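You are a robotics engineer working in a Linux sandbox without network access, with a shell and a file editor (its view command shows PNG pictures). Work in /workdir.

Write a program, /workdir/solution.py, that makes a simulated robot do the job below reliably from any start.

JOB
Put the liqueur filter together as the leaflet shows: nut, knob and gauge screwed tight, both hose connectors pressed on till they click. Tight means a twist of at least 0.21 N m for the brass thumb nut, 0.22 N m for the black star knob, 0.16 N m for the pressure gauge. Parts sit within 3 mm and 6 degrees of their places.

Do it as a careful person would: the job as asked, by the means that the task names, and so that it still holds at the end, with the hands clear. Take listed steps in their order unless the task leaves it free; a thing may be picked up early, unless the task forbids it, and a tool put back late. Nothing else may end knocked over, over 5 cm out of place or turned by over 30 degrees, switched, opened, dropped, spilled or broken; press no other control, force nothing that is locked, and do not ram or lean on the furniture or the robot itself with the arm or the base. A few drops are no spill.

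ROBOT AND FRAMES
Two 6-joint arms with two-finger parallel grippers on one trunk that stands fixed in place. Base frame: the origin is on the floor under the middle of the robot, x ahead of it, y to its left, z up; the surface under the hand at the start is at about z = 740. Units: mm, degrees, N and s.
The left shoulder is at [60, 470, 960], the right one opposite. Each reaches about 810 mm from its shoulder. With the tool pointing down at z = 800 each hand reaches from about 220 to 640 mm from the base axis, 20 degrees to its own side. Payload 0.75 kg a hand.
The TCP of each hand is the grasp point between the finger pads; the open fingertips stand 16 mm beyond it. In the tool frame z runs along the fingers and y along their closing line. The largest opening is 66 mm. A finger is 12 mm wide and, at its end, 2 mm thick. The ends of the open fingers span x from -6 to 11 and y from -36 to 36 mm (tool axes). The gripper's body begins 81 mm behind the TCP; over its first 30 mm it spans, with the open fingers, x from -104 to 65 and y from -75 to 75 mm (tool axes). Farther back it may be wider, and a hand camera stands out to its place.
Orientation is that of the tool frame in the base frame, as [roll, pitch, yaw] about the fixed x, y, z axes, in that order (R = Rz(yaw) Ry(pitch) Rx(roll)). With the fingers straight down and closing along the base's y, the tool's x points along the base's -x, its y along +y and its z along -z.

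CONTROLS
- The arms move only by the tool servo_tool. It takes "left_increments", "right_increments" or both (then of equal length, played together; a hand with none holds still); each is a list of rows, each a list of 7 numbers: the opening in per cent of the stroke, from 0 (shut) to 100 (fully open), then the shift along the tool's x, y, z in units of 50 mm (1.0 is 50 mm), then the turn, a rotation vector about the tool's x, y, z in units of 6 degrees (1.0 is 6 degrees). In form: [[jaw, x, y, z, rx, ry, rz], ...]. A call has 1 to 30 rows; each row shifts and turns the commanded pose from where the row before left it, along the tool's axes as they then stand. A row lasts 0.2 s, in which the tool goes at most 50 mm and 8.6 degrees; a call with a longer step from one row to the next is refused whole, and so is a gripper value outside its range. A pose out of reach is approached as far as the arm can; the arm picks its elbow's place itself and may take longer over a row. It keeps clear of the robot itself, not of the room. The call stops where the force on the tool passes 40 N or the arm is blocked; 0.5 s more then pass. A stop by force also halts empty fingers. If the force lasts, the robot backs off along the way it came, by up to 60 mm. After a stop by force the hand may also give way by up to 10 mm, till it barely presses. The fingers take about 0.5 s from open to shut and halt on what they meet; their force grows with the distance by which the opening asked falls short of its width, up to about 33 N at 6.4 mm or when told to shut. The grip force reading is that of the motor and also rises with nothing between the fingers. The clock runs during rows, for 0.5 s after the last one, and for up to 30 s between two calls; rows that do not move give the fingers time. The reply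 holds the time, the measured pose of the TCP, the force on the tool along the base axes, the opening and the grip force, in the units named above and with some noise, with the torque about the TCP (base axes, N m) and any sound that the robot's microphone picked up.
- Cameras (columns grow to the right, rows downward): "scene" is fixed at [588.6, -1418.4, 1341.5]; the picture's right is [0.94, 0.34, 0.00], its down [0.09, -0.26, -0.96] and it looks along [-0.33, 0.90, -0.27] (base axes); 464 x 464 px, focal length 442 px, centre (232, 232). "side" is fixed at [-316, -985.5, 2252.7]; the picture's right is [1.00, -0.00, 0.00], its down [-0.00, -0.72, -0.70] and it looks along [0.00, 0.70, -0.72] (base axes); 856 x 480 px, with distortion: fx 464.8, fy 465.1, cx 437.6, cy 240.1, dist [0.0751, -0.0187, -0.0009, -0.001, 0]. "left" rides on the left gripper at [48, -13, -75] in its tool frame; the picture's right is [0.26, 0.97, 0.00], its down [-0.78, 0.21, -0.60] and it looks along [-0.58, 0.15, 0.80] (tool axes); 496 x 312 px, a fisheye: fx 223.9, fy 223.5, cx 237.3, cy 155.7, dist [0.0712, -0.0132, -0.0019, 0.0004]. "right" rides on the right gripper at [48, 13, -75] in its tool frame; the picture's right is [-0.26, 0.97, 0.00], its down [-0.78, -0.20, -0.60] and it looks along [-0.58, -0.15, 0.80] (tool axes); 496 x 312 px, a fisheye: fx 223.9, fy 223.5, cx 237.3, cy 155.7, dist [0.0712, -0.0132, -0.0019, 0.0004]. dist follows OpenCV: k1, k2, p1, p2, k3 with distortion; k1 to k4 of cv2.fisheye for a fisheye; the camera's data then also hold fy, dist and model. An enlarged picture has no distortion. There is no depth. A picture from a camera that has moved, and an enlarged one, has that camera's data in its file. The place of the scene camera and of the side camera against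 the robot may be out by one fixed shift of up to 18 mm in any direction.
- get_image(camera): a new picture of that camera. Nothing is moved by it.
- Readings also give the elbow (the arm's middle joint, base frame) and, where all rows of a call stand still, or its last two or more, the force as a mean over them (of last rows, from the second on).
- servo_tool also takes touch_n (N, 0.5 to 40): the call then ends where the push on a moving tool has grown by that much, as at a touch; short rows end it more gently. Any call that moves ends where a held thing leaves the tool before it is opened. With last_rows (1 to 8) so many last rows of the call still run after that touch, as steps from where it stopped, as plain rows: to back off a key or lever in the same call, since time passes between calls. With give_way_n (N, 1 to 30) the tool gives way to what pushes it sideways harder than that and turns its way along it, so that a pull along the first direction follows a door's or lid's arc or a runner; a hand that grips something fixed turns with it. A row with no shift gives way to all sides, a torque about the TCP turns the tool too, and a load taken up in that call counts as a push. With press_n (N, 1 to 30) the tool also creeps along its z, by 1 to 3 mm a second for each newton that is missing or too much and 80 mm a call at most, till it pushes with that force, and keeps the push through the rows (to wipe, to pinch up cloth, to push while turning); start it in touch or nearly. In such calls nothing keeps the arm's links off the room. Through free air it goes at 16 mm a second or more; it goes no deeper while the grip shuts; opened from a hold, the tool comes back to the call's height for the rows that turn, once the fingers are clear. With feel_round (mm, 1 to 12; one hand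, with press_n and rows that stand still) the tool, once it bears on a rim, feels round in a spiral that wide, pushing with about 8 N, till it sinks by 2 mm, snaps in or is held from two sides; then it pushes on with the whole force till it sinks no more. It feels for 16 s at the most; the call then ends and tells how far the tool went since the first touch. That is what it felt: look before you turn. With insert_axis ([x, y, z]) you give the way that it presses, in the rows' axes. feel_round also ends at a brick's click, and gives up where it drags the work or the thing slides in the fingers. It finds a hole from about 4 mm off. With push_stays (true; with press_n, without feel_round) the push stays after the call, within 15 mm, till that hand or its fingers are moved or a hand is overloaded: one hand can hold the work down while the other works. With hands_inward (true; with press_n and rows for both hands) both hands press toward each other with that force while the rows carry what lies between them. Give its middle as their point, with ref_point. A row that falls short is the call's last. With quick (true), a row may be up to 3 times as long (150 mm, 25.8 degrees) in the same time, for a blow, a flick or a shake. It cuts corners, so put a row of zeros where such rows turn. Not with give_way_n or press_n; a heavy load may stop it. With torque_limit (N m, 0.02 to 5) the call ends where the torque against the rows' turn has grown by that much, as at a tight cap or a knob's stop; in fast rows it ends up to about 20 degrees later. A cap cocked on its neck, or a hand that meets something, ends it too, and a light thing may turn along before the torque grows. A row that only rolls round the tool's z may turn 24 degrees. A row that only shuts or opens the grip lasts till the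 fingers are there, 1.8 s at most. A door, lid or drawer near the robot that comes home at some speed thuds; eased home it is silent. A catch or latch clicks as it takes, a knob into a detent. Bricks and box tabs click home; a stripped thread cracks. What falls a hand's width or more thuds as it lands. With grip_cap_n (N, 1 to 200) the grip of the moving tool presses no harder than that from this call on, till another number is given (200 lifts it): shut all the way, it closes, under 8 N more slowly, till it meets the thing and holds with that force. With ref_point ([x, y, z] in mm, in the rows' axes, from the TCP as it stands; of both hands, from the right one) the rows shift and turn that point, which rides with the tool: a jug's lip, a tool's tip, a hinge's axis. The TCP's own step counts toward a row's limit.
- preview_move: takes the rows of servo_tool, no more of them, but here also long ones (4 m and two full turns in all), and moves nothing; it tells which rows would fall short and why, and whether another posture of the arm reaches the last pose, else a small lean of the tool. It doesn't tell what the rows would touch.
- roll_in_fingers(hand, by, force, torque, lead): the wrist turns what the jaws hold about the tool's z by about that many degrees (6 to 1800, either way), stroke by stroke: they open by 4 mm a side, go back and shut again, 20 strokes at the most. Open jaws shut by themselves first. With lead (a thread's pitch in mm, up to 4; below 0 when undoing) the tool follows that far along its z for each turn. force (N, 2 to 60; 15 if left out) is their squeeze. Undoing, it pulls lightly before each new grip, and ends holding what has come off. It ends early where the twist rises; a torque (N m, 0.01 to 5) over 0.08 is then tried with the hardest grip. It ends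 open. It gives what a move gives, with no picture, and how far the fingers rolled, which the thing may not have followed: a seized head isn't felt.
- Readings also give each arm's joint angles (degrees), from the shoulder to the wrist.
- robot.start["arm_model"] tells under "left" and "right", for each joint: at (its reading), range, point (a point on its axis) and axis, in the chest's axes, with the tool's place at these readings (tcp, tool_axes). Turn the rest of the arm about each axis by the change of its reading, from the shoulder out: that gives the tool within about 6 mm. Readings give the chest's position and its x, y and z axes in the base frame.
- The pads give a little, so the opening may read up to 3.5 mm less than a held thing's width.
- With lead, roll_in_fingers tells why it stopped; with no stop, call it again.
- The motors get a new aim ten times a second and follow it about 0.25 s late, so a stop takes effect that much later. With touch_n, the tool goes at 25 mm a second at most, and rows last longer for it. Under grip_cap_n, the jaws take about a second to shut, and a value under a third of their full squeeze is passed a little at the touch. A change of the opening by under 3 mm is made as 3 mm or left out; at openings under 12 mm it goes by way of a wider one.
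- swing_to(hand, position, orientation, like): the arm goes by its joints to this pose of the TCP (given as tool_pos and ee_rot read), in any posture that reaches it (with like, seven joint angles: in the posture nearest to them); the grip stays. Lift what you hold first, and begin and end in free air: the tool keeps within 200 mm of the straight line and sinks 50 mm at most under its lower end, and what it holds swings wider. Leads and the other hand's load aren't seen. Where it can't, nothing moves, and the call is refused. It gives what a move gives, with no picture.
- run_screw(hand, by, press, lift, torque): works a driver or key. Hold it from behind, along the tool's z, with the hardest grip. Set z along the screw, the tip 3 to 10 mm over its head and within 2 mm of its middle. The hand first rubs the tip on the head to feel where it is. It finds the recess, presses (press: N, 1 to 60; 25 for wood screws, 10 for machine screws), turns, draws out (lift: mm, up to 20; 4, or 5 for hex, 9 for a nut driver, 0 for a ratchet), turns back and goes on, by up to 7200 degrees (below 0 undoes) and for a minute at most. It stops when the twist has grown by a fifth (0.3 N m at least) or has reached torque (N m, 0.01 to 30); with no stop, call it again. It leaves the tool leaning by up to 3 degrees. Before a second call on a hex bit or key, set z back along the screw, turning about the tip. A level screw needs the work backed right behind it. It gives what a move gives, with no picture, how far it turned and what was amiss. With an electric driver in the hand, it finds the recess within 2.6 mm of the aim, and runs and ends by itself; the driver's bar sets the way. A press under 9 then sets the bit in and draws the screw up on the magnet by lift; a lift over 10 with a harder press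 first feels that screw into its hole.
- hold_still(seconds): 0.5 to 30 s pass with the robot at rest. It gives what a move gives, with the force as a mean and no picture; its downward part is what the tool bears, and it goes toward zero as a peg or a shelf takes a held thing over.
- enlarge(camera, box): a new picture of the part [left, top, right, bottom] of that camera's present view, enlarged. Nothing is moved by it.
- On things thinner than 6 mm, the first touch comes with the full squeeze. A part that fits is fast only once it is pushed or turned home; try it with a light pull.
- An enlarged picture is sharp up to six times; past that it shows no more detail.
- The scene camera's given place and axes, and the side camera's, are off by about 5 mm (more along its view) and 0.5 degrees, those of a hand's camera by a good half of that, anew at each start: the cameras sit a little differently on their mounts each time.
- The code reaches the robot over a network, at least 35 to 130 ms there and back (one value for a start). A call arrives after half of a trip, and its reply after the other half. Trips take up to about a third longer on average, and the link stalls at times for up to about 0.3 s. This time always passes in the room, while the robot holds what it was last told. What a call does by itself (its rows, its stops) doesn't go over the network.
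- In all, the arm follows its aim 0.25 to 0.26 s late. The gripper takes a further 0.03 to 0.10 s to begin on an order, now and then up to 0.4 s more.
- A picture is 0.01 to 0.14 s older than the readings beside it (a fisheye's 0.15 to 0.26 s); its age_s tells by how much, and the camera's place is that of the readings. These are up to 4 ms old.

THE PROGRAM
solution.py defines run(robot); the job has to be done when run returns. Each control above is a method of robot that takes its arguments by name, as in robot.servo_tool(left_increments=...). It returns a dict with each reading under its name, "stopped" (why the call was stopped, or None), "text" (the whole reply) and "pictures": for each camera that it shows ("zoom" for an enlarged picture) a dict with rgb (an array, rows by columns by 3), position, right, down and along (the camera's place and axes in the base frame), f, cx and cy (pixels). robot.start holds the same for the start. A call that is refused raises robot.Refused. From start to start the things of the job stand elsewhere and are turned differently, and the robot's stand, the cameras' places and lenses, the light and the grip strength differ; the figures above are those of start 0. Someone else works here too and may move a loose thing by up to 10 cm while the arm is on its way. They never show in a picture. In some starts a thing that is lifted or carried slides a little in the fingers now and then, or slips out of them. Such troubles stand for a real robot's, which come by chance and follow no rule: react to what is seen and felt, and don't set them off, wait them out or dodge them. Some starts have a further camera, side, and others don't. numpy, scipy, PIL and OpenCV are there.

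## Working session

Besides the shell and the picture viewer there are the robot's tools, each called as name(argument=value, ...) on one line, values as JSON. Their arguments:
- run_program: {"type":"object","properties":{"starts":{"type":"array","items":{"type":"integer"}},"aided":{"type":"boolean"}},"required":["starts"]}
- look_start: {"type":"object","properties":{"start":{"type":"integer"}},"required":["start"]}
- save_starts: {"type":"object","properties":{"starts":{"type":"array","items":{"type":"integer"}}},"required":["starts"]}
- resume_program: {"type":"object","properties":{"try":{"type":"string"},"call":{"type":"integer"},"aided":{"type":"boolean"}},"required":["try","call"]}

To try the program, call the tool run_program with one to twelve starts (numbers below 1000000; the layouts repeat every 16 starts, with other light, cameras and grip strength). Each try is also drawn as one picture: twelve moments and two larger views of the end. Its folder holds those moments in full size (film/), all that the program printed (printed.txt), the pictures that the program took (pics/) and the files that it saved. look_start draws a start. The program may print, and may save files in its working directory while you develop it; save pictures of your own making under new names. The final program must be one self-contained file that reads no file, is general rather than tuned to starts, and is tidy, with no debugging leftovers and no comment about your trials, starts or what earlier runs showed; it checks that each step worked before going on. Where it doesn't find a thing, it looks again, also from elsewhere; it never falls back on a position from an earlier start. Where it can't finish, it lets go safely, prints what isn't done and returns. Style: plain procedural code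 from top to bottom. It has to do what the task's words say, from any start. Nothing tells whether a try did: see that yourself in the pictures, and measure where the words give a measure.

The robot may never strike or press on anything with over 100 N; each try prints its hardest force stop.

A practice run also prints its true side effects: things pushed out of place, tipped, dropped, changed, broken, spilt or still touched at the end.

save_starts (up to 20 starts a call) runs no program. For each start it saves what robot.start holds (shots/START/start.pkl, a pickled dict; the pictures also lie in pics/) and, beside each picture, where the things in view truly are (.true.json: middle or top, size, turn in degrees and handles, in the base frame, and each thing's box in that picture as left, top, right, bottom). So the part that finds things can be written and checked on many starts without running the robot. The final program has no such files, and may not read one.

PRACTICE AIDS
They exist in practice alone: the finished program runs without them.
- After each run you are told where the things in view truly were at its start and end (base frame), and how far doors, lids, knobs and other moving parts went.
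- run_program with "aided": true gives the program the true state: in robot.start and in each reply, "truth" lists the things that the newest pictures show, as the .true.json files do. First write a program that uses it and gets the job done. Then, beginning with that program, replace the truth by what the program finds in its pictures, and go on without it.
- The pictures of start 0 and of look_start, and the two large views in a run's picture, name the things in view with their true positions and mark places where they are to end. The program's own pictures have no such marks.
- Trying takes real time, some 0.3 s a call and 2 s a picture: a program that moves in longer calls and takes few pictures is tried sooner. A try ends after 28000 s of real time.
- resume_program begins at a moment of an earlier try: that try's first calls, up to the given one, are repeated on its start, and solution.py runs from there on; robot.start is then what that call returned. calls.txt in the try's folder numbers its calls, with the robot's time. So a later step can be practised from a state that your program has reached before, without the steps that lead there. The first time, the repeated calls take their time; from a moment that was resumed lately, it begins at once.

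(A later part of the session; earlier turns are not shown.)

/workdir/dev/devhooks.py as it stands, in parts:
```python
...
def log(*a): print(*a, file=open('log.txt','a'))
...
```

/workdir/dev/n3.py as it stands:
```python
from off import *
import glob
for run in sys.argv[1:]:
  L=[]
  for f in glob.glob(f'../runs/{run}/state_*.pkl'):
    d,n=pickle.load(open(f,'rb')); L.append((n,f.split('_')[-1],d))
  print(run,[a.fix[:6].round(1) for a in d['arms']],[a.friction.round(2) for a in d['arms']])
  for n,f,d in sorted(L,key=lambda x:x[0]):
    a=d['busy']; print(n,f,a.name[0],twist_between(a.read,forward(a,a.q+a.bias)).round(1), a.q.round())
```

```bash
cd /workdir; cat dev/devhooks.py; cat dev/lg.sh; cat dev/off.py
```

```text
import pickle, time, os
np.set_printoptions(suppress=True, precision=2, linewidth=200)
def log(*a): print(*a, file=open('log.txt','a'))
def truth(name, reply=None):
    return [t for t in (reply or S.robot.start)['truth'] if t['name'] == name]
def slim(pic):
    return {k: (v.name if k == 'arm' else v) for k, v in vars(pic).items() if k not in ('soft', 'covered', 'tone')}
class Counted:
    def __init__(s, robot, n=0): s.r, s.n, s.start = robot, n, robot.start
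    def __getattr__(s, k):
        f = getattr(s.r, k)
        if k == 'Refused': return f
        def g(*a, **o):
            s.n += 1
            s.last = f(*a, **o)
            return s.last
        return g
def save_state(tag):
    d = {k: v for k, v in vars(S).items() if k not in ('robot', 'last')}
    pickle.dump((d, S.robot.n), open('state_%s.pkl' % tag, 'wb')); log('STATE', tag, 'call', S.robot.n)
def load_state(robot, path):
    d, n = pickle.load(open('/workdir/runs/' + path, 'rb')); vars(S).update(d); S.robot = Counted(robot, n)
    for p, q in zip(S.parts, list_parts()): p.kind, p.place, p.hover, p.shunned = q.kind, q.place, q.hover, []
KEPT = []
def keep(tag, pic, **more):
    n = len(KEPT); KEPT.append(tag)
    pickle.dump(dict(slim(pic), tag=tag, fix=pic.arm.fix.copy(), mount=pic.arm.mount, truth=S.reply.get('truth'), **more), open('k%03d_%s.pkl' % (n, tag), 'wb'))
    return pic
def say(tag, arm):
    r = S.reply
    log(tag, 'n', S.robot.n, 't', r['t'], 'stop', r['stopped'], 'pos', tool(arm)[:3, 3], 'F', arm.force, 'T', arm.torque, 'w', arm.width, 'g', r[arm.name + '_gripper_force'],
        {k: v for k, v in r.items() if not k.startswith(('left', 'right', 'chest')) and k not in ('t', 'stopped', 'text', 'pictures', 'truth', 'arm_model')} or '')
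def peek(point, half=60, cam='scene'):
    c = S.fixed[cam]; d = np.array(point, float) - c['position']; z = d @ c['along']
    u, v, h = c['cx'] + c['f'] * (d @ c['right']) / z, c['cy'] + c['f'] * (d @ c['down']) / z, max(c['f'] * half / z, 25)
    r = S.robot.enlarge(camera=cam, box=[int(u - h), int(v - h), int(u + h), int(v + h)])
    return r.get('truth')
import sys as _sys
def _chain():
    f=_sys._getframe(2); names=[]
    while f and len(names)<4:
        n=f.f_code.co_name
        if n not in ('follow','w','run','<module>','persist','_ti','full','resume','<lambda>'): names.append(n)
        if n=='run': break
        f=f.f_back
    return '<'.join(names[:3])
def truth_of(part,near):
    c=[t for t in (S.reply.get('truth') or []) if t['name']==part.name]
    return min(c,key=lambda t:length(t['centre']-near)) if c else None
def trace():
    G=globals(); s0=send
    def w(arm,aims,**o):
        try: r=s0(arm,aims,**o)
        except Trouble: log('SLIP',S.reply['stopped'],arm.width,S.reply.get('heard'),tool(arm)[:3,3].round()); raise
        R=S.reply; T=tool(arm)
        more={k:v for k,v in R.items() if not k.startswith(('left','right','chest')) and k not in ('t','stopped','text','pictures','truth','arm_model')}
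        loc=carry(inverse(S.base),(T@arm.G if arm.held else T)[:3,3]) if S.base is not None else T[:3,3]
        log(f"  {S.robot.n} {R['t']:.0f}s {arm.name[0]} {_chain()} r{len(aims)} {'P' if arm.held else 'T'}{loc.round(1)} F{arm.force.round(0)} Tz{arm.torque@T[:3,2]:.2f} w{arm.width}",(r or '').replace('stopped in ','')[:90],{k:v for k,v in more.items() if not k.startswith('stop')} or '')
        return r
    G['send']=w
    c0=closeup
    def c(arm,points,margin=6):
        p=c0(arm,points,margin); S.last=p; S.tr=S.robot.last.get('truth') or []; S.lastn=S.robot.n; return p
    G['closeup']=c
    def wrap_(name,after):
        f0=G[name]
        def w(*a,**k):
            r=f0(*a,**k); after(r,*a); return r
        G[name]=w
    def err(part,T):
        c=[t for t in S.tr if t['name']==part.name]; B=[t for t in S.tr if t['name']=='filter base']
        if not c: return ''
        t=min(c,key=lambda t:length(t['centre']-middle_of(part,T))); out=f"err{(middle_of(part,T)-t['centre']).round(1)} tilt {angle(T[:3,2],UP):.1f}/{t['tilt']}"
        if B: out+=f" true on base {carry(inverse(base_pose(*B[0]['centre'][:2],B[0]['yaw'])),t['centre']).round(1)}"
        return out
    def shot(tag,shape,T):
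        p=S.last; im=np.ascontiguousarray(np.clip(p.rgb*1.2,0,255).astype(np.uint8))
        if T is not None:
            for u in outline(p,shape,T)[1]: cv2.circle(im,(int((u[0]-.5)*16),int((u[1]-.5)*16)),12,(0,255,0),-1,cv2.LINE_AA,4)
        cv2.imwrite('o%04d_%s.jpg'%(S.lastn,tag),im[...,::-1])
        pickle.dump(dict(pic=dict(slim(p),rgb=cv2.imencode('.png',p.rgb)[1]),arm=dict(vars(p.arm),open_view=None,held=p.arm.held and S.parts.index(p.arm.held) if 0 else None),T=T,truth=S.tr,base=S.base,boards=S.boards,stack=S.stack,bell=S.bell_on,
            parts=[q.T for q in S.parts],held=[k for k,q in enumerate(S.parts) if q is p.arm.held]),open('o%04d_%s.p'%(S.lastn,tag),'wb'))
    G['shot']=shot; G['err']=err
    f0=fit_part; best=[0,0,0]
    def fp(*a):
        r=f0(*a)
        if best[2]!=S.robot.n: best[:]=0,0,S.robot.n
        if r.merit>best[0]: best[:2]=r.merit,r.score
        return r
    G['fit_part']=fp; G['BEST']=best
    def a1(r,arm,part): log(f'LOOK {part.name} m{best[0]:.2f} s{best[1]:.2f}', 'GONE' if r is None else f'moved{(middle_of(part,r)-middle_of(part)).round(1)} '+err(part,r)); shot('look',part.kind.shape,r)
    wrap_('look_closely',a1)
    def a2(r,arm): log(f'HAND {r} m{best[0]:.2f} s{best[1]:.2f} G{middle_of(arm.held,arm.G).round(1)} ax{arm.G[:3,2].round(3)}',err(arm.held,tool(arm)@arm.G)); shot('hand',arm.held.kind.shape,arm.G)
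    wrap_('look_in_hand',a2)
    def a3(r,arm):
        B=[t for t in S.tr if t['name']=='filter base']
        log('BASE',None if r is None else (r[:3,3].round(1),round(bearing(r[:,0]),1),r[:2,2].round(3)),B and (B[0]['centre'],B[0]['yaw'])); shot('base',base_shape(True,S.stack,S.bell_on),r)
    wrap_('sight_base',a3)
    def a4(r,part,*a): log(f"PLAN {part.name} {r.grip.arm.name} lean {r.grip.lean} z{r.grip.z} open {r.ways[0].opening} cost {r.cost:.1f} stop {None if r.stop is None else (r.stop[:3,3].round(),r.stop[:3,2].round(1))}")
    wrap_('plan_carry',a4)
JL=[]
def record():
    G=globals(); s0=send
    def w(arm,aims,**o):
        q0,a0=arm.q.copy(),backward(arm,arm.aim); r=s0(arm,aims,**o)
        JL.append(dict(arm=arm.name,q0=q0,a0=a0,aims=backward(arm,np.array(aims)),q=arm.q.copy(),stop=r,held=arm.held and arm.held.kind.name,t=S.reply['t'],F=arm.force,T=arm.torque,o=o,chain=_chain()))
        pickle.dump(JL,open('joints.pkl','wb')); return r
    G['send']=w
#!/bin/bash
# lg.sh run_start [pattern]  : headline lines of a log
grep -E "${2:-SURVEY|PLAN|PUT|TRUE|PIN|DONE|TROUBLE|SLIP|FOUND|TURN|TIGHT|GONE|END|heard}" /workdir/runs/$1/log.txt | cut -c1-${W:-190}
import pickle,sys,numpy as np,cv2
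import lib
from lib import *
np.set_printoptions(suppress=True,precision=2,linewidth=200)
def restore(arms):
    S.arms=[Bag(**a) for a in arms]; S.stack=0.; S.bell_on=False
def unslim(d):
    p=Bag(**d); p.tone=None; p.arm=[a for a in S.arms if a.name==d['arm']][0]
    p.soft=16*np.sqrt(cv2.GaussianBlur(p.rgb.astype(np.float32),(0,0),0.8)+6); p.covered=finger_mask(p); return p
def big(p,s=2,gain=1): return cv2.resize(np.clip(p.rgb*float(gain),0,255).astype(np.uint8),None,fx=s,fy=s,interpolation=cv2.INTER_CUBIC)
def dots(im,uv,s=2,col=(0,255,0),r=1.):
    for u in np.atleast_2d(uv):
        if abs(u).max()<5000: cv2.circle(im,(int((u[0]*s-.5)*16),int((u[1]*s-.5)*16)),int(r*16),col,-1,cv2.LINE_AA,4)
def show(ims,cols=3,f='/workdir/dev/v.png'):
    H=max(i.shape[0] for i in ims); W=max(i.shape[1] for i in ims); M=np.zeros((H*((len(ims)+cols-1)//cols),W*min(cols,len(ims)),3),np.uint8)
    for k,i in enumerate(ims): M[H*(k//cols):H*(k//cols)+i.shape[0],W*(k%cols):W*(k%cols)+i.shape[1]]=i
    cv2.imwrite(f,M[...,::-1])
def load_state(path):
    d,n=pickle.load(open('/workdir/runs/'+path,'rb')); vars(S).update(d)
def kept(f):
    d=pickle.load(open(f,'rb')); p=Bag(**d); p.tone=None; a=[a for a in S.arms if a.name==d['arm']][0] if hasattr(S,'arms') else Bag(name=d['arm'],side=1 if d['arm']=='left' else -1,tint=np.ones(3))
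    p.arm=Bag(**dict(vars(a),fix=d['fix'],mount=d['mount']))
    lib.touch_up(p) if hasattr(lib,'touch_up') else None
    if not hasattr(p,'soft'): p.soft=16*np.sqrt(cv2.GaussianBlur(p.rgb.astype(np.float32),(0,0),0.8)+6); p.covered=finger_mask(p)
    return p
def load_sv(path):
    D=pickle.load(open(path,'rb')); S.arms=[Bag(**a) for a in D['arms']]; S.stack=0.; S.bell_on=False; S.base=D['base']; S.boards=[]; S.parts=list_parts()
    for a in S.arms:
        if not hasattr(a,'seat'): a.seat=np.zeros(3)
    return D
def crop(p,T,part,size=230,r=42,col=(0,255,0),gain=1.):
    c=middle_of(part,T); r=max(r,part.kind.bulk[-1][1]*.65); uv=pixels(p,c); h=r*p.f/carry(inverse(p.T),c)[2]; s=size/(2*h)
    M=np.array([[s,0,-(uv[0]-h)*s+(s-1)/2],[0,s,-(uv[1]-h)*s+(s-1)/2]]); im=cv2.warpAffine(np.clip(p.rgb*gain,0,255).astype(np.uint8),M,(size,size),flags=cv2.INTER_CUBIC)
    if col: dots(im,(outline(p,part.kind.shape,T)[1]-uv+h)*s,1,col,.8)
    return im
def true_pose(D,part,k=0):
    B=[t for t in D['truth'].values() if t['name']=='filter base'][0]; M=S.base@inverse(base_pose(*B['centre'][:2],B['yaw']))
    t=[t for t in D['truth'].values() if t['name']==part.name][k]
    return upright(carry(M,t['centre'])-UP*part.kind.bulk[-1][1]/2),t.get('tilt',0)
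def load_o(f):
    d=pickle.load(open(f,'rb')); a=Bag(**d['arm']); S.arms=[a]; S.base=d['base']; S.boards=d['boards']; S.stack=d['stack']; S.bell_on=d['bell']; S.parts=list_parts()
    for p,T in zip(S.parts,d['parts']): p.T=T
    p=unslim(dict(d['pic'],rgb=cv2.imdecode(d['pic']['rgb'],1)))
    return p,d
def which(d):
    if d['held']: return S.parts[d['held'][0]]
    return min([p for p in S.parts if p.T is not None],key=lambda p:length(middle_of(p)-middle_of(p,d['T'])))
import json,glob as _g
from PIL import Image
def pic_of(run,n):
    f=_g.glob(f'/workdir/runs/{run}/pics/{n:03d}_*.json'); f=[x for x in f if 'true' not in x][0]
    d=json.load(open(f)); d['rgb']=np.array(Image.open(f.replace('.json','.png')).convert('RGB')); return d
def survey_pics(run):
    names=sorted(_g.glob(f'/workdir/runs/{run}/pics/*.png')); ns=[int(f.split('/')[-1].split('_')[0]) for f in names]
    z=[n for n,f in zip(ns,names) if 'zoom' in f]
    k0=next(k for k in range(len(z)-19) if all(z[k+2*j+1]==z[k+2*j]+1 for j in range(10)) and ns.index(z[k+19])-ns.index(z[k])==19)
    P=[]
    for k,n in enumerate(z[k0:k0+20]):
        a=S.arms[k<10]; a.width=66.; P.append(develop(a,pic_of(run,n)))
    return P
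def survey_pics(run):
    names=sorted(_g.glob(f'/workdir/runs/{run}/pics/*.png'),key=lambda f:int(f.split('/')[-1].split('_')[0])); ns=[int(f.split('/')[-1].split('_')[0]) for f in names]
    z=[n for n,f in zip(ns,names) if 'zoom' in f]
    def lookout(n): return abs(json.load(open(f'/workdir/runs/{run}/pics/{n:03d}_zoom.json'))['position'][2]-1050)<25
    k0=next(k for k in range(len(z)-19) if all(z[k+2*j+1]==z[k+2*j]+1 and lookout(z[k+2*j]) for j in range(10)))
    P=[]
    for k,n in enumerate(z[k0:k0+20]):
        a=S.arms[k<10]; a.width=66.; P.append(develop(a,pic_of(run,n)))
    return P
_ls,_lv,_lo=load_state,load_sv,load_o
def _fill():
    for a in S.arms:
        vars(a).setdefault('gain',1.0); vars(a).setdefault('friction',FRICTION)
        if getattr(a,'open_view',None) is not None: a.open_view.tone=None
def load_state(p): _ls(p); _fill()
def load_sv(p): D=_lv(p); _fill(); return D
def load_o(f): r=_lo(f); _fill(); return r
```

```bash
cd /workdir/dev; python3 n3.py 037_start147 037_start150 2>&1 | cut -c1-120
```

```text
037_start147 [array([-0. ,  0.2,  0.1, -1.6, -0. ,  0.2]), array([ 0.9,  0.1, -0.1, -0.5, -2.6,  3.3])] [array([0.27, 0.
91 0.pkl l [ 0.9 -0.  -0.4  0.3  0.9 -0.6] [ 25. -21. 127.  -1.  67.  25.]
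117 on0.pkl l [-0.6 -0.7  0.2  2.3 -0.1  7.5] [ 46.  44.  57.  34.  53. 121.]
126 1.pkl r [ 0.2 -0.5 -0.5  2.2 -1.3  2.6] [33. 35. 72. 23. 63. 59.]
163 on1.pkl l [-0.8 -1.1 -0.1 -0.3  1.2 11.7] [ 50.  50.  43.   8.  58. -14.]
169 2.pkl r [ 0.2 -0.6 -0.5  1.4 -0.4  3.8] [32. 35. 72. 23. 64. 59.]
197 on2.pkl l [-0.8 -1.  -0.1  1.1  1.1 10.4] [52. 49. 43.  2. 57. -4.]
203 3.pkl r [ 0.1 -0.4 -0.2  2.8 -0.3  4.9] [33. 34. 72. 23. 65. 60.]
234 on3.pkl l [-0.7 -1.   0.   2.4  0.8 10.1] [52. 49. 44. -0. 58.  3.]
240 4.pkl r [ 0.1 -0.6 -0.5  2.3 -1.   3.6] [33. 33. 70. 23. 67. 61.]
297 on4.pkl l [-1.2 -1.2 -0.1  1.1 -2.6  6.9] [51. 39. 69.  5. 27. -5.]
303 5.pkl r [ 0.1 -0.4  0.  -2.4 -6.2  1.9] [41. 42. 48.  2. 87. 79.]
333 on5.pkl l [-1.5 -1.1 -0.4 -0.  -3.4  6.8] [52. 48. 45.  1. 57.  2.]
339 6.pkl r [ 0.3 -0.7  0.  -2.8 -3.3  2. ] [37. 47. 40. 11. 89. 41.]
373 on6.pkl l [-1.2 -1.1  0.   0.7 -1.5  8.7] [ 48.  51.  40.  15.  61. 150.]
377 7.pkl l [-1.2 -1.1  0.   0.7 -1.5  8.7] [ 48.  51.  40.  15.  61. 150.]
413 on7.pkl l [-0.9 -0.4 -0.2 -1.4  0.3  3.4] [  57.   53.   36.  -16.   65. -145.]
417 8.pkl l [-0.9 -0.4 -0.2 -1.4  0.3  3.4] [  57.   53.   36.  -16.   65. -145.]
447 on8.pkl r [ 0.6 -0.6  0.5 -4.7 -0.7  5.4] [46. 44. 47. -6. 84. 39.]
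858 9.pkl r [ 0.2 -0.3 -1.3  2.7  0.3  4.5] [ 43.  52.  36.   1.  89. -10.]
891 on9.pkl r [ 0.4 -0.2 -0.7  1.5  3.3  1.4] [43. 41. 36.  1. 87. -3.]
896 10.pkl r [-0.4  0.1 -1.  -0.3  1.  -0.4] [38. 41. 44.  5. 87. 42.]
922 on10.pkl r [ 0.2 -0.5 -1.1  1.8  2.   6.1] [ 41.  47.  39.   6.  84. -27.]
1120 11.pkl r [ 0.4 -0.7 -0.6 -0.9  2.9 10.8] [ 43.  44.  41.   2.  83. -10.]
1166 on11.pkl l [-0.3 -0.1 -0.1 -1.  -0.1  2.7] [ 39.  63.  31.  20.  61. -40.]
1898 12.pkl l [ 0.   0.1 -0.3  2.3 -0.3  1.1] [45. 38. 74.  4. 44. -6.]
1924 on12.pkl r [-0.1  0.   0.1  0.6  0.8  0.9] [ 62.  45.  80. -53.  74. 118.]
1945 13.pkl r [ 0.  -0.3 -0.   1.2  1.7  1.3] [44. 29. 88. -1. 57.  6.]
1971 on13.pkl r [-0.1 -0.3 -0.   0.8 -0.1  3.3] [ 29.  63.  42.  50.  71. -93.]
2005 14.pkl l [-0.4 -0.  -0.8 -0.7  0.1  2.9] [ 45.  49.  50.   5.  58. 112.]
037_start150 [array([ 0.2,  0.4, -0.7,  1.1, -0.2,  0.6]), array([-1. , -0.2,  0.1,  1.5,  1.7,  1.4])] [array([0.14, 0.
91 0.pkl l [ 0.7 -0.1 -0.4  1.5  0.8 -0.1] [ 24. -21. 128.  -4.  67.  25.]
115 on0.pkl l [-1.1 -0.1 -0.  -1.5 -1.7  8.2] [ 69.  45.  58. -46.  67. -98.]
124 1.pkl r [ 0.3 -0.4 -0.4  1.7 -2.2  3.8] [42. 32. 78. 22. 56. 59.]
159 on1.pkl l [-1.1 -0.6  0.3 -0.6  1.   8.5] [ 54.  47.  42.   4.  82. -30.]
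163 2.pkl l [-1.1 -0.6  0.3 -0.6  1.   8.5] [ 54.  47.  42.   4.  82. -30.]
189 on2.pkl l [-1.  -0.5 -0.1 -3.8 -0.1  8.5] [ 54.  46.  44.   1.  80. -16.]
193 3.pkl l [-1.  -0.5 -0.1 -3.8 -0.1  8.5] [ 54.  46.  44.   1.  80. -16.]
227 on3.pkl l [-0.2  0.1 -0.   0.1 -1.1  3.1] [ 53.  47.  45.   5.  81. -37.]
231 4.pkl l [-0.2  0.1 -0.   0.1 -1.1  3.1] [ 53.  47.  45.   5.  81. -37.]
265 on4.pkl l [-0.8 -0.6  0.2  0.7 -0.8  4.6] [ 53.  48.  43.   6.  83. -40.]
269 5.pkl l [-0.8 -0.6  0.2  0.7 -0.8  4.6] [ 53.  48.  43.   6.  83. -40.]
306 on5.pkl l [-1.1 -0.8 -0.   1.6 -2.2  4.3] [ 54.  48.  43.   3.  83. -22.]
310 6.pkl l [-1.1 -0.8 -0.   1.6 -2.2  4.3] [ 54.  48.  43.   3.  83. -22.]
344 on6.pkl l [-0.6 -0.5 -0.   1.7 -2.   7.2] [  58.   49.   40.   -8.   86. -133.]
353 7.pkl r [ 0.4  0.  -0.4 -1.7 -2.3  2.5] [48. 31. 66. 15. 72. 66.]
387 on7.pkl l [-1.  -0.6  0.3  1.2 -1.5  5.8] [56. 48. 41. -5. 84. 23.]
391 8.pkl l [-1.  -0.6  0.3  1.2 -1.5  5.8] [56. 48. 41. -5. 84. 23.]
419 on8.pkl r [ 0.6 -0.6  0.1 -4.2 -0.9  6.4] [56. 38. 58. -7. 73. 32.]
534 9.pkl r [ 0.4 -0.1  0.  -2.5  3.1  3.9] [ 54.  47.  41.  -2.  90. 118.]
562 on9.pkl r [ 0.3 -0.1 -0.9  1.1  2.1  5.9] [ 76.  48.  60. -75.  90. -70.]
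566 10.pkl r [ 0.3 -0.1 -0.9  1.1  2.1  5.9] [ 76.  48.  60. -75.  90. -70.]
588 on10.pkl r [ 0.1  0.  -0.9  1.5  0.3  1.7] [ 54.  44.  43.   1.  87. -25.]
683 11.pkl r [-0.1  0.1 -1.2  0.3 -1.   2.7] [ 54.  53.  22.  -1. 103. 103.]
711 on11.pkl r [ 1.  -1.4  0.3  2.8  2.   7.3] [ 38.  60.  45.  47.  69. -91.]
1127 12.pkl l [ 0.   0.1 -0.4  2.   0.2  2.7] [ 41.  38.  75.  20.  52. -54.]
1157 on12.pkl r [ 0.3 -0.3 -0.2  0.2  0.5  2.4] [ 76.  57.  59. -50.  92. 124.]
1179 13.pkl r [ 0.1 -0.5 -0.2 -0.4  1.9  1.6] [ 62.  30.  85. -10.  57.  50.]
1221 on13.pkl r [ 3.  -1.1 -0.1 -0.1 11.  28. ] [  30.   59.   58.   60.   72. -116.]
1245 14.pkl r [ 3.3 -1.3  0.7 -5.1 13.4 29.8] [ 42.  48.  54.  19.  68. -68.]
```

```bash
cd /workdir; grep -n "stop\|passed\|blocked" runs/037_start147/log.txt | grep -v "stop None\|PLAN" | grep -v "twist\|torque\|touch" | cut -c1-200 | head -20; grep -n "TROUBLE" runs/037_start1{47,50,59,53}/log.txt | cut -c1-150
```

```text
401:TROUBLE the arm was stopped on its way travel<look_down_on<find_base
1887:  1837 2536s l turn<screw<fit_in r9 T[31.5 50.2 65.1] F[-9. 12.  6.] Tz0.38 w49.0 row 5 (left hand): the force on the tool passed its limit at 46 N (the readings are from a 
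1890:  1840 2539s l settle<screw<fit_in r3 T[56.  21.2 86.1] F[-6.  8.  5.] Tz0.24 w48.5 row 2 (left hand): the force on the tool passed its limit at 47 N (the readings are from a 
1891:TROUBLE the arm was stopped on its way settle<screw<fit_in
1896:  1845 2547s l glide<leave<free_hands r7 T[38.2 53.4 86.4] F[ 6. -7. -9.] Tz0.29 w49.0 row 7 (left hand): the arm was blocked (hand on something outside); the commanded pose is  
1897:TROUBLE the arm was stopped on its way glide<leave<free_hands
runs/037_start147/log.txt:394:TROUBLE it isn't between the fingers check_grip<screw<fit_in
runs/037_start147/log.txt:401:TROUBLE the arm was stopped on its way travel<look_down_on<find_base
runs/037_start147/log.txt:1891:TROUBLE the arm was stopped on its way settle<screw<fit_in
runs/037_start147/log.txt:1897:TROUBLE the arm was stopped on its way glide<leave<free_hands
runs/037_start150/log.txt:967:TROUBLE it isn't between the fingers check_grip<screw<fit_in
runs/037_start159/log.txt:928:TROUBLE it doesn't sit in its place fit_in
runs/037_start153/log.txt:75:TROUBLE it doesn't go into its seat seat_ring<fit_in
runs/037_start153/log.txt:107:TROUBLE it was not found find_again<take<deliver
runs/037_start153/log.txt:137:TROUBLE it was not found find_again<take<deliver
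runs/037_start153/log.txt:166:TROUBLE it was not found find_again<take<deliver
runs/037_start153/log.txt:195:TROUBLE it was not found find_again<take<deliver
runs/037_start153/log.txt:986:TROUBLE it isn't between the fingers check_grip<screw<fit_in
```

```bash
cd /workdir/dev; cat > n4.py <<'E'
from off import *
import glob
B=[];Q=[]
for f in glob.glob('../runs/03[57]_*/state_*.pkl'):
    d,n=pickle.load(open(f,'rb')); a=d['busy']; B.append(a.bias); Q.append(a.q)
B=np.array(B);Q=np.array(Q)
print(len(B)); 
for lo,hi in ((0,35),(35,45),(45,60),(60,90),(90,180)):
    m=(Q[:,2]>=lo)&(Q[:,2]<hi); print(lo,hi,m.sum(),'median',np.median(B[m],0),'p90 abs',np.percentile(abs(B[m]),90,axis=0))
E
python3 n4.py
```

```text
696
0 35 33 median [ 0.01 -0.41  0.09  0.   -0.17  0.07] p90 abs [0.24 2.02 1.86 0.32 1.28 0.8 ]
35 45 245 median [ 0.   -0.38 -0.09  0.   -0.08  0.02] p90 abs [0.32 1.54 2.34 0.37 1.72 0.65]
45 60 191 median [ 0.   -0.44 -0.03 -0.   -0.17  0.  ] p90 abs [0.32 1.42 1.47 0.49 1.11 0.66]
60 90 176 median [ 0.   -0.36 -0.06  0.   -0.13  0.03] p90 abs [0.37 0.99 1.03 0.5  0.89 0.93]
90 180 51 median [ 0.06  0.17 -0.3  -0.3   0.16  0.26] p90 abs [0.85 0.91 0.83 0.93 0.94 1.1 ]
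```

```bash
cd /workdir/dev; cat > n5.py <<'E'
import glob,re,numpy as np,collections
D=collections.defaultdict(list)
for f in glob.glob('../runs/03[57]_*/log.txt'):
    for l in open(f):
        m=re.match(r'\s+(\d+) \d+s (\w) (\S+) r\d+ [PT]\[.*?\] F\[(.*?)\]',l)
        if m: D[m[3]].append((np.linalg.norm([float(x) for x in m[4].split()]),f[8:20],m[1]))
for k,v in sorted(D.items()):
    a=np.array([x[0] for x in v])
    if len(a)>20: print(f'{k:45s}',len(a),np.percentile(a,[50,90,99,100]).round(0),max(v)[1:])
E
python3 n5.py
```

```text
bear<press_home<fit_in                        280 [14. 20. 23. 25.] ('037_start147', '1991')
bear<relax<feel_for_hole                      43 [ 5. 12. 17. 17.] ('035_start119', '681')
bear<relax<free_hands                         28 [ 4.  9. 13. 14.] ('037_start147', '1846')
bear<relax<press_home                         77 [4. 6. 8. 9.] ('037_start150', '1170')
creep<line_up<put_on                          560 [2. 6. 7. 8.] ('037_start147', '437')
creep<line_up<thread_on                       719 [2. 5. 8. 9.] ('037_start154', '566')
creep<put_on<set_on                           24 [3. 5. 8. 9.] ('037_start149', '114')
creep<thread_on<put_on                        478 [ 2.  7. 11. 16.] ('037_start153', '1294')
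feel_for_hole<thread_on<put_on                104 [ 8. 10. 11. 11.] ('037_start156', '1133')
glide<close_in<take                           773 [2. 5. 7. 8.] ('037_start147', '132')
glide<leave<free_hands                        48 [ 2.  6. 11. 13.] ('037_start147', '1845')
glide<leave<press_home                        48 [2. 3. 7. 7.] ('035_start131', '1791')
glide<leave<screw                             74 [2. 6. 7. 7.] ('037_start156', '693')
glide<line_up<put_on                          74 [6. 8. 9. 9.] ('037_start154', '528')
glide<line_up<thread_on                       118 [ 3.  6. 11. 19.] ('035_start75/', '453')
glide<lower<put_down                          26 [3. 6. 8. 9.] ('035_start78/', '169')
glide<lower<slide_down                        530 [ 2.  6.  9. 10.] ('037_start159', '312')
glide<put_on<set_on                           24 [1. 4. 6. 6.] ('035_start112', '107')
glide<reach_round<press_home                  98 [3. 6. 7. 7.] ('035_start131', '1776')
glide<reach_round<screw                       164 [2. 6. 8. 8.] ('037_start156', '619')
glide<rise<let_go                             356 [2. 5. 7. 8.] ('035_start74/', '1269')
glide<rise<lift_clear                         359 [2. 4. 6. 7.] ('035_start65/', '749')
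glide<take<deliver                            360 [ 3.  5.  8. 11.] ('035_start78/', '582')
set_jaw<let_go<put_down                       21 [1. 3. 4. 5.] ('037_start158', '537')
set_jaw<let_go<set_on                         336 [ 2.  5.  7. 16.] ('035_start68/', '197')
set_jaw<look_down_on<look_round               24 [2. 4. 6. 6.] ('035_start63/', '582')
set_jaw<look_down_on<sightings_of             48 [4. 6. 7. 7.] ('035_start63/', '623')
set_jaw<press_home<fit_in                     96 [2. 5. 8. 9.] ('037_start155', '1289')
set_jaw<screw<fit_in                          1951 [ 3.  6.  9. 29.] ('037_start147', '1836')
set_jaw<take<deliver                          365 [ 3.  5.  9. 14.] ('037_start158', '1210')
settle<close_in<take                          193 [ 3.  9. 16. 21.] ('037_start158', '1226')
settle<screw<fit_in                           1175 [ 4.  8. 22. 40.] ('037_start147', '1839')
steer<line_up<put_on                          489 [3. 6. 8. 9.] ('037_start154', '530')
steer<line_up<thread_on                       834 [ 2.  5.  8. 16.] ('035_start75/', '454')
steer<press_home<fit_in                       159 [ 4.  7. 10. 10.] ('035_start63/', '1057')
steer<settle<close_in                         395 [ 2.  6. 10. 16.] ('035_start65/', '368')
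steer<settle<press_home                       71 [2. 4. 7. 8.] ('035_start70/', '1185')
steer<settle<screw                            1064 [3. 6. 8. 9.] ('037_start145', '959')
steer<thread_on<put_on                        46 [ 3.  7. 10. 10.] ('037_start148', '336')
travel<close_in<take                          394 [3. 5. 6. 7.] ('035_start119', '956')
travel<hover<set_on                           703 [5. 6. 8. 9.] ('035_start74/', '589')
travel<look_down_on<find_base                 28 [5. 6. 7. 7.] ('035_start68/', '423')
travel<look_down_on<look_round                68 [3. 5. 6. 6.] ('037_start153', '177')
travel<look_down_on<sightings_of              118 [5. 6. 7. 7.] ('035_start131', '1051')
travel<overlook<find_again                    40 [3. 4. 5. 5.] ('037_start153', '361')
travel<park<stand_clear                       24 [2. 3. 3. 3.] ('035_start74/', '1293')
travel<park<take_turn                         256 [2. 3. 3. 4.] ('035_start74/', '163')
travel<reach_round<press_home                 50 [4. 6. 7. 7.] ('037_start156', '1084')
travel<reach_round<screw                      82 [5. 7. 7. 7.] ('037_start159', '432')
turn<screw<fit_in                             1732 [ 5.  8. 12. 21.] ('037_start147', '454')
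turn<tighten<screw                            2576 [ 5.  9. 15. 31.] ('037_start150', '981')
weigh<screw<fit_in                            1862 [ 5.  9. 15. 35.] ('035_start131', '1067')
```

```bash
cd /workdir; for r in 037_start148 037_start152 037_start155; do grep -n -m1 -B3 -A22 "turn<screw<fit_in.*torque" runs/$r/log.txt | grep -v "^[0-9]*-TWIST" | cut -c1-140; echo; done
```

```text
420-  481 748s r steer<settle<screw r2 T[ -0.8   1.2 125. ] F[ 5.  6. -0.] Tz-0.00 w41.1  
421-  482 749s r set_jaw<screw<fit_in r3 T[ -0.5   1.4 124.5] F[5. 5. 1.] Tz0.03 w30.6  
422-  483 750s r weigh<screw<fit_in r1 T[ -0.5   1.3 124.6] F[-3. -4. -0.] Tz0.04 w30.6  
423:  484 755s r turn<screw<fit_in r28 T[  1.3   0.1 124.1] F[-4. -4.  1.] Tz0.21 w30.3 row 14 (right hand): the torque grew by the amount a
424-  485 756s r turn<tighten<screw r1 T[  1.3   0.  124. ] F[-1. -1.  1.] Tz-0.18 w30.3  
426-  487 757s r turn<tighten<screw r1 T[  1.3   0.  124. ] F[0. 2. 0.] Tz-0.22 w30.3  
428-  489 758s r turn<tighten<screw r1 T[  1.3  -0.1 124. ] F[1. 0. 1.] Tz-0.22 w30.3  
430-  491 759s r turn<tighten<screw r1 T[  1.3  -0.1 124. ] F[2. 1. 0.] Tz-0.23 w30.3  
432-  493 760s r turn<tighten<screw r1 T[  1.3  -0.1 124.1] F[ 1.  2. -1.] Tz-0.25 w30.3  
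434-  495 760s r turn<tighten<screw r1 T[  1.2  -0.2 124.1] F[1. 1. 0.] Tz-0.29 w30.3  
436-  497 761s r turn<tighten<screw r1 T[  1.1  -0.2 124.1] F[1. 1. 1.] Tz-0.32 w30.3  
438-  499 762s r turn<tighten<screw r1 T[  1.1  -0.1 124. ] F[2. 1. 1.] Tz-0.34 w30.3  
440-  501 763s r turn<tighten<screw r1 T[  0.9  -0.1 124.1] F[2. 1. 1.] Tz-0.37 w30.3  
442-  503 764s r turn<tighten<screw r1 T[  0.9   0.  124.1] F[2. 1. 0.] Tz-0.40 w30.3  
444-TIGHT True 183 0.07
445-  505 765s r weigh<screw<fit_in r1 T[  0.9   0.1 124. ] F[2. 3. 2.] Tz-0.31 w30.3  

420-  482 786s r steer<settle<screw r2 T[ -0.7  -0.3 122.8] F[ 3.  2. -1.] Tz0.05 w41.1  
421-  483 788s r set_jaw<screw<fit_in r3 T[ -0.   -0.2 122.7] F[ 2.  3. -0.] Tz0.06 w30.6  
422-  484 789s r weigh<screw<fit_in r1 T[ -0.1  -0.2 122.7] F[2. 3. 2.] Tz0.07 w30.6  
423:  485 795s r turn<screw<fit_in r28 T[  0.2   1.  122.2] F[-1.  0.  5.] Tz0.19 w30.3 row 17 (right hand): the torque grew by the amount a
424-  486 796s r turn<tighten<screw r1 T[  0.2   1.  122.2] F[1. 2. 4.] Tz-0.18 w30.3  
426-  488 796s r turn<tighten<screw r1 T[  0.3   1.1 122.2] F[0. 1. 0.] Tz-0.22 w30.3  
428-  490 798s r turn<tighten<screw r1 T[  0.2   1.3 122.2] F[-1. -1. -0.] Tz-0.21 w30.3  
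430-  492 798s r turn<tighten<screw r1 T[  0.4   1.1 122.2] F[ 1. -0.  2.] Tz-0.25 w30.3  
432-  494 799s r turn<tighten<screw r1 T[  0.4   1.4 122.1] F[-1. -1.  0.] Tz-0.26 w30.3  
434-  496 800s r turn<tighten<screw r1 T[  0.4   1.1 122.2] F[1. 2. 2.] Tz-0.34 w30.3  
436-  498 801s r turn<tighten<screw r1 T[  0.4   1.4 122.1] F[-1. -0. -1.] Tz-0.37 w30.3  
438-  500 802s r turn<tighten<screw r1 T[  0.4   1.1 122.2] F[1. 2. 2.] Tz-0.37 w30.3  
440-  502 803s r turn<tighten<screw r1 T[  0.5   1.3 122.1] F[-0. -0.  1.] Tz-0.47 w30.3  
442-  504 804s r turn<tighten<screw r1 T[  0.5   1.1 122.1] F[1. 0. 3.] Tz-0.42 w30.3  
444-TIGHT True 144 0.08
445-  506 805s r weigh<screw<fit_in r1 T[  0.4   1.2 122.3] F[ 0. -0.  1.] Tz-0.43 w30.3  

557-  602 928s r steer<settle<screw r2 T[ -1.    1.6 123.9] F[4. 4. 0.] Tz0.02 w40.9  
558-  603 930s r set_jaw<screw<fit_in r3 T[ -0.4   1.9 124.1] F[2. 0. 0.] Tz0.07 w30.8  
559-  604 930s r weigh<screw<fit_in r1 T[ -0.3   1.8 124. ] F[-2. -2. -0.] Tz0.03 w30.8  
560:  605 938s r turn<screw<fit_in r19 T[  0.6  -0.1 123.5] F[2. 4. 4.] Tz0.06 w30.2 row 19 (right hand): the torque grew by the amount aske
561-  606 938s r turn<tighten<screw r1 T[  0.9   0.3 123.4] F[ 9. 10.  2.] Tz-0.08 w30.2  
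563-TIGHT False 5 0.08
564-  608 939s r weigh<screw<fit_in r1 T[  1.1   0.3 123.5] F[ 3.  3. -1.] Tz-0.03 w30.2  
565-  609 941s r set_jaw<screw<fit_in r3 T[  3.    3.6 123.2] F[ 0.  0. -2.] Tz0.00 w41.2  
566-  610 943s r turn<screw<fit_in r10 T[  2.4   4.2 125.7] F[-4. -4. -0.] Tz0.04 w41.2  
567-  611 944s r settle<screw<fit_in r3 T[  1.6   3.2 125.5] F[-1. -1.  1.] Tz0.02 w41.2  
568-  612 945s r steer<settle<screw r2 T[  1.    2.1 126.2] F[-2. -3.  0.] Tz0.03 w41.2  
569-  613 947s r set_jaw<screw<fit_in r3 T[  0.5   2.3 126.2] F[-4. -3. -0.] Tz0.02 w30.8  
570-  614 948s r weigh<screw<fit_in r1 T[  0.5   2.3 126.1] F[0. 3. 9.] Tz0.00 w30.8  
571-  615 948s r turn<tighten<screw r1 T[  0.6   2.1 126.2] F[-3. -4.  4.] Tz-0.19 w30.8  
573-  617 949s r turn<tighten<screw r1 T[  0.6   2.1 126.1] F[-6. -6.  6.] Tz-0.23 w30.8  
575-  619 950s r turn<tighten<screw r1 T[  0.6   2.1 126.1] F[-6. -5.  4.] Tz-0.22 w30.8  
577-  621 951s r turn<tighten<screw r1 T[  0.5   2.1 126. ] F[0. 1. 7.] Tz-0.22 w30.8  
579-  623 952s r turn<tighten<screw r1 T[  0.8   2.2 126. ] F[-1. -1.  0.] Tz-0.20 w30.8  
581-  625 952s r turn<tighten<screw r1 T[  0.8   1.9 125.7] F[-6. -6.  5.] Tz-0.15 w30.8  
```

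```bash
cd /workdir; sed -n 18,80p runs/037_start153/log.txt | cut -c1-170
```

```text
  106 156s l glide<put_on<set_on r12 P[ 1.  -0.8 53.2] F[-3.  2.  1.] Tz-0.06 w5.5  
  107 157s l glide<line_up<put_on r3 P[ 1.9  0.6 45.8] F[-2.  2.  1.] Tz-0.02 w5.5  
  108 159s l creep<line_up<put_on r5 P[-0.   1.1 37.2] F[-4.  3.  1.] Tz-0.04 w5.5  
  109 160s l steer<line_up<put_on r2 P[-0.3  0.1 37.9] F[-5.  2.  2.] Tz0.03 w5.5  
  110 162s l creep<put_on<set_on r9 P[ 1.6  2.6 32.5] F[ 1. -1. -0.] Tz-0.02 w5.5  
PUT True 32.6 drop 8
TRUE red seal ring [ 1.8  3.1 33. ] tilt 1 yaw -43.0 base [418.0, 73.0, 819.0] -93.0
  112 164s l set_jaw<let_go<set_on r3 T[-23.9  -8.4  45.9] F[-1.  0.  1.] Tz-0.07 w16.6  
  113 166s l glide<rise<let_go r10 T[-24.4  -8.3 181. ] F[-0. -0. -1.] Tz0.01 w16.6  
STATE on0 call 113
  115 169s l travel<look_down_on<sightings_of r7 T[ -7.4  21.4 169. ] F[-4.  4. -1.] Tz-0.01 w16.6  
  116 171s l set_jaw<look_down_on<sightings_of r3 T[ -8.1  21.3 168.2] F[ 0. -0.  0.] Tz0.00 w65.5  
BASE (array([419.8,  75.1, 739.8]), np.float64(-93.1), array([0., 0.])) ([418.0, 73.0, 819.0], -93.0)
PIN red seal ring m0.67 s0.76 (array([1.5, 1.9, 3.6]), np.float64(5.7)) err[0.9 1.3 0.6] tilt 5.7/6 true on base [ 0.8  3.  33. ]
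  119 175s l travel<park<take_turn r16 T[-416.2 -155.8  268.2] F[2. 1. 2.] Tz-0.04 w65.5  
  120 180s r travel<nudge<seat_ring r22 T[25.2 22.7 85.2] F[-4. -5.  0.] Tz-0.04 w0.0  
  121 182s r glide<nudge<seat_ring r9 T[37.5 37.9 45.8] F[-0. -0.  1.] Tz0.03 w0.0  
  122 183s r settle<nudge<seat_ring r3 T[35.6 37.  45.9] F[-1. -1.  0.] Tz0.01 w0.0  
  123 184s r steer<settle<nudge r2 T[36.4 34.8 44.9] F[-4. -4.  1.] Tz0.04 w0.0  
  124 187s r glide<nudge<seat_ring r10 T[29.  26.4 45.1] F[-2. -2.  1.] Tz0.00 w0.0  
  125 189s r glide<nudge<seat_ring r9 T[35.9 32.5 83.4] F[ 0.  1. -2.] Tz0.01 w0.0  
NUDGE [0.61 0.79 0.  ]
TRUE red seal ring [ 0.8  3.  29. ] tilt 6 yaw -43.0 base [418.0, 73.0, 819.0] -93.0
BASE (array([420.3,  73.9, 740.5]), np.float64(-92.5), array([ 0., -0.])) ([418.0, 73.0, 819.0], -93.0)
PIN red seal ring m0.46 s0.64 (array([0.9, 1. , 2. ]), np.float64(3.6)) err[ 0.5  0.9 -1. ] tilt 3.6/6 true on base [ 0.8  3.  33. ]
  130 196s r travel<nudge<seat_ring r29 T[33.9 36.  92.9] F[-3. -3.  1.] Tz0.01 w0.0  
  131 198s r glide<nudge<seat_ring r9 T[30.6 38.5 48.9] F[-3. -2.  1.] Tz0.04 w0.0  
  132 200s r settle<nudge<seat_ring r3 T[32.3 37.3 44.4] F[0. 1. 1.] Tz0.04 w0.0  
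  133 201s r settle<nudge<seat_ring r3 T[33.4 36.1 43.5] F[-0. -0. -1.] Tz-0.04 w0.0  
  134 202s r settle<nudge<seat_ring r3 T[31.4 38.2 47.7] F[ 0. -0. -1.] Tz-0.03 w0.0  
  135 205s r glide<nudge<seat_ring r11 T[24.9 28.  47.8] F[ 4.  4. -2.] Tz0.02 w0.0  
  136 207s r glide<nudge<seat_ring r8 T[34.1 37.3 89.5] F[ 1.  0. -2.] Tz-0.04 w0.0  
NUDGE [0.53 0.85 0.  ]
TRUE red seal ring [ 0.8  3.  29. ] tilt 6 yaw -43.0 base [418.0, 73.0, 819.0] -93.0
BASE (array([420.3,  74.7, 740. ]), np.float64(-92.7), array([-0.,  0.])) ([418.0, 73.0, 819.0], -93.0)
PIN red seal ring m0.58 s0.68 (array([3. , 1.8, 2.3]), np.float64(5.9)) err[ 1.3 -0.6 -0.8] tilt 5.9/6 true on base [ 0.8  3.  33. ]
  141 209s r travel<nudge<seat_ring r6 T[36.6 32.1 93.6] F[-4. -5.  0.] Tz-0.04 w0.0  
  142 212s r glide<nudge<seat_ring r10 T[39.1 28.4 44.4] F[-2. -2.  1.] Tz0.06 w0.0  
  143 213s r settle<nudge<seat_ring r3 T[39.  30.5 44.3] F[-3. -4.  1.] Tz-0.00 w0.0  
  144 214s r settle<nudge<seat_ring r3 T[38.3 32.  47.9] F[-1. -0. -2.] Tz-0.02 w0.0  
  145 215s r settle<nudge<seat_ring r3 T[37.3 33.3 48.9] F[ 4.  4. -1.] Tz0.05 w0.0  
  146 216s r steer<settle<nudge r2 T[40.  30.8 47.6] F[ 1.  2. -3.] Tz-0.01 w0.0  
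  147 217s r steer<settle<nudge r2 T[39.  29.6 48. ] F[ 0.  0. -1.] Tz0.02 w0.0  
  148 221s r glide<nudge<seat_ring r17 T[30.4 21.3 46.9] F[-4. -4.  1.] Tz-0.04 w0.0  
  149 224s r glide<nudge<seat_ring r9 T[38.2 29.5 94.5] F[ 4.  5. -1.] Tz0.03 w0.0  
NUDGE [0.74 0.67 0.  ]
TRUE red seal ring [ 0.8  3.  29. ] tilt 6 yaw -43.0 base [418.0, 73.0, 819.0] -93.0
BASE (array([420.3,  74. , 740.4]), np.float64(-93.0), array([-0.,  0.])) ([418.0, 73.0, 819.0], -93.0)
PIN red seal ring m0.60 s0.69 (array([2.2, 1.7, 2.6]), np.float64(5.8)) err[ 1.2 -0.4 -0.5] tilt 5.8/6 true on base [ 0.8  3.  33. ]
  154 226s r travel<nudge<seat_ring r4 T[35.7 33.1 90.9] F[-4. -5.  0.] Tz0.04 w0.0  
  155 228s r glide<nudge<seat_ring r10 T[34.3 35.3 47.7] F[-0.  0.  1.] Tz-0.01 w0.0  
  156 229s r settle<nudge<seat_ring r3 T[36.1 33.6 43. ] F[ 4.  5. -1.] Tz-0.07 w0.0  
  157 230s r settle<nudge<seat_ring r3 T[36.  34.8 46.8] F[ 0.  0. -2.] Tz-0.01 w0.0  
  158 235s r glide<nudge<seat_ring r18 T[26.8 28.7 50.4] F[-2. -3.  1.] Tz-0.02 w0.0  
  159 237s r glide<nudge<seat_ring r9 T[35.9 37.4 94.1] F[ 0.  0. -1.] Tz0.03 w0.0  
NUDGE [0.67 0.74 0.  ]
TRUE red seal ring [ 0.8  3.  29. ] tilt 6 yaw -43.0 base [418.0, 73.0, 819.0] -93.0
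TROUBLE it doesn't go into its seat seat_ring<fit_in
  161 238s r set_jaw<free_hands r3 T[35.7 37.6 94.1] F[ 2.  3. -1.] Tz0.06 w10.1  
  162 240s r glide<leave<free_hands r6 T[ 58.8  34.1 153.3] F[ 4.  5. -0.] Tz0.05 w10.1  
  163 244s r travel<park<take_turn r18 T[ 578.2 -100.5  273.2] F[ 2. -1.  1.] Tz-0.07 w10.1  
  164 248s l travel<look_down_on<find_base r13 T[-60.1 -44.1 333.3] F[-3.  2. -2.] Tz0.01 w65.5  
  166 251s l travel<look_down_on<sightings_of r7 T[ -8.6  23.4 169.8] F[-4.  4. -1.] Tz0.04 w65.5  
```

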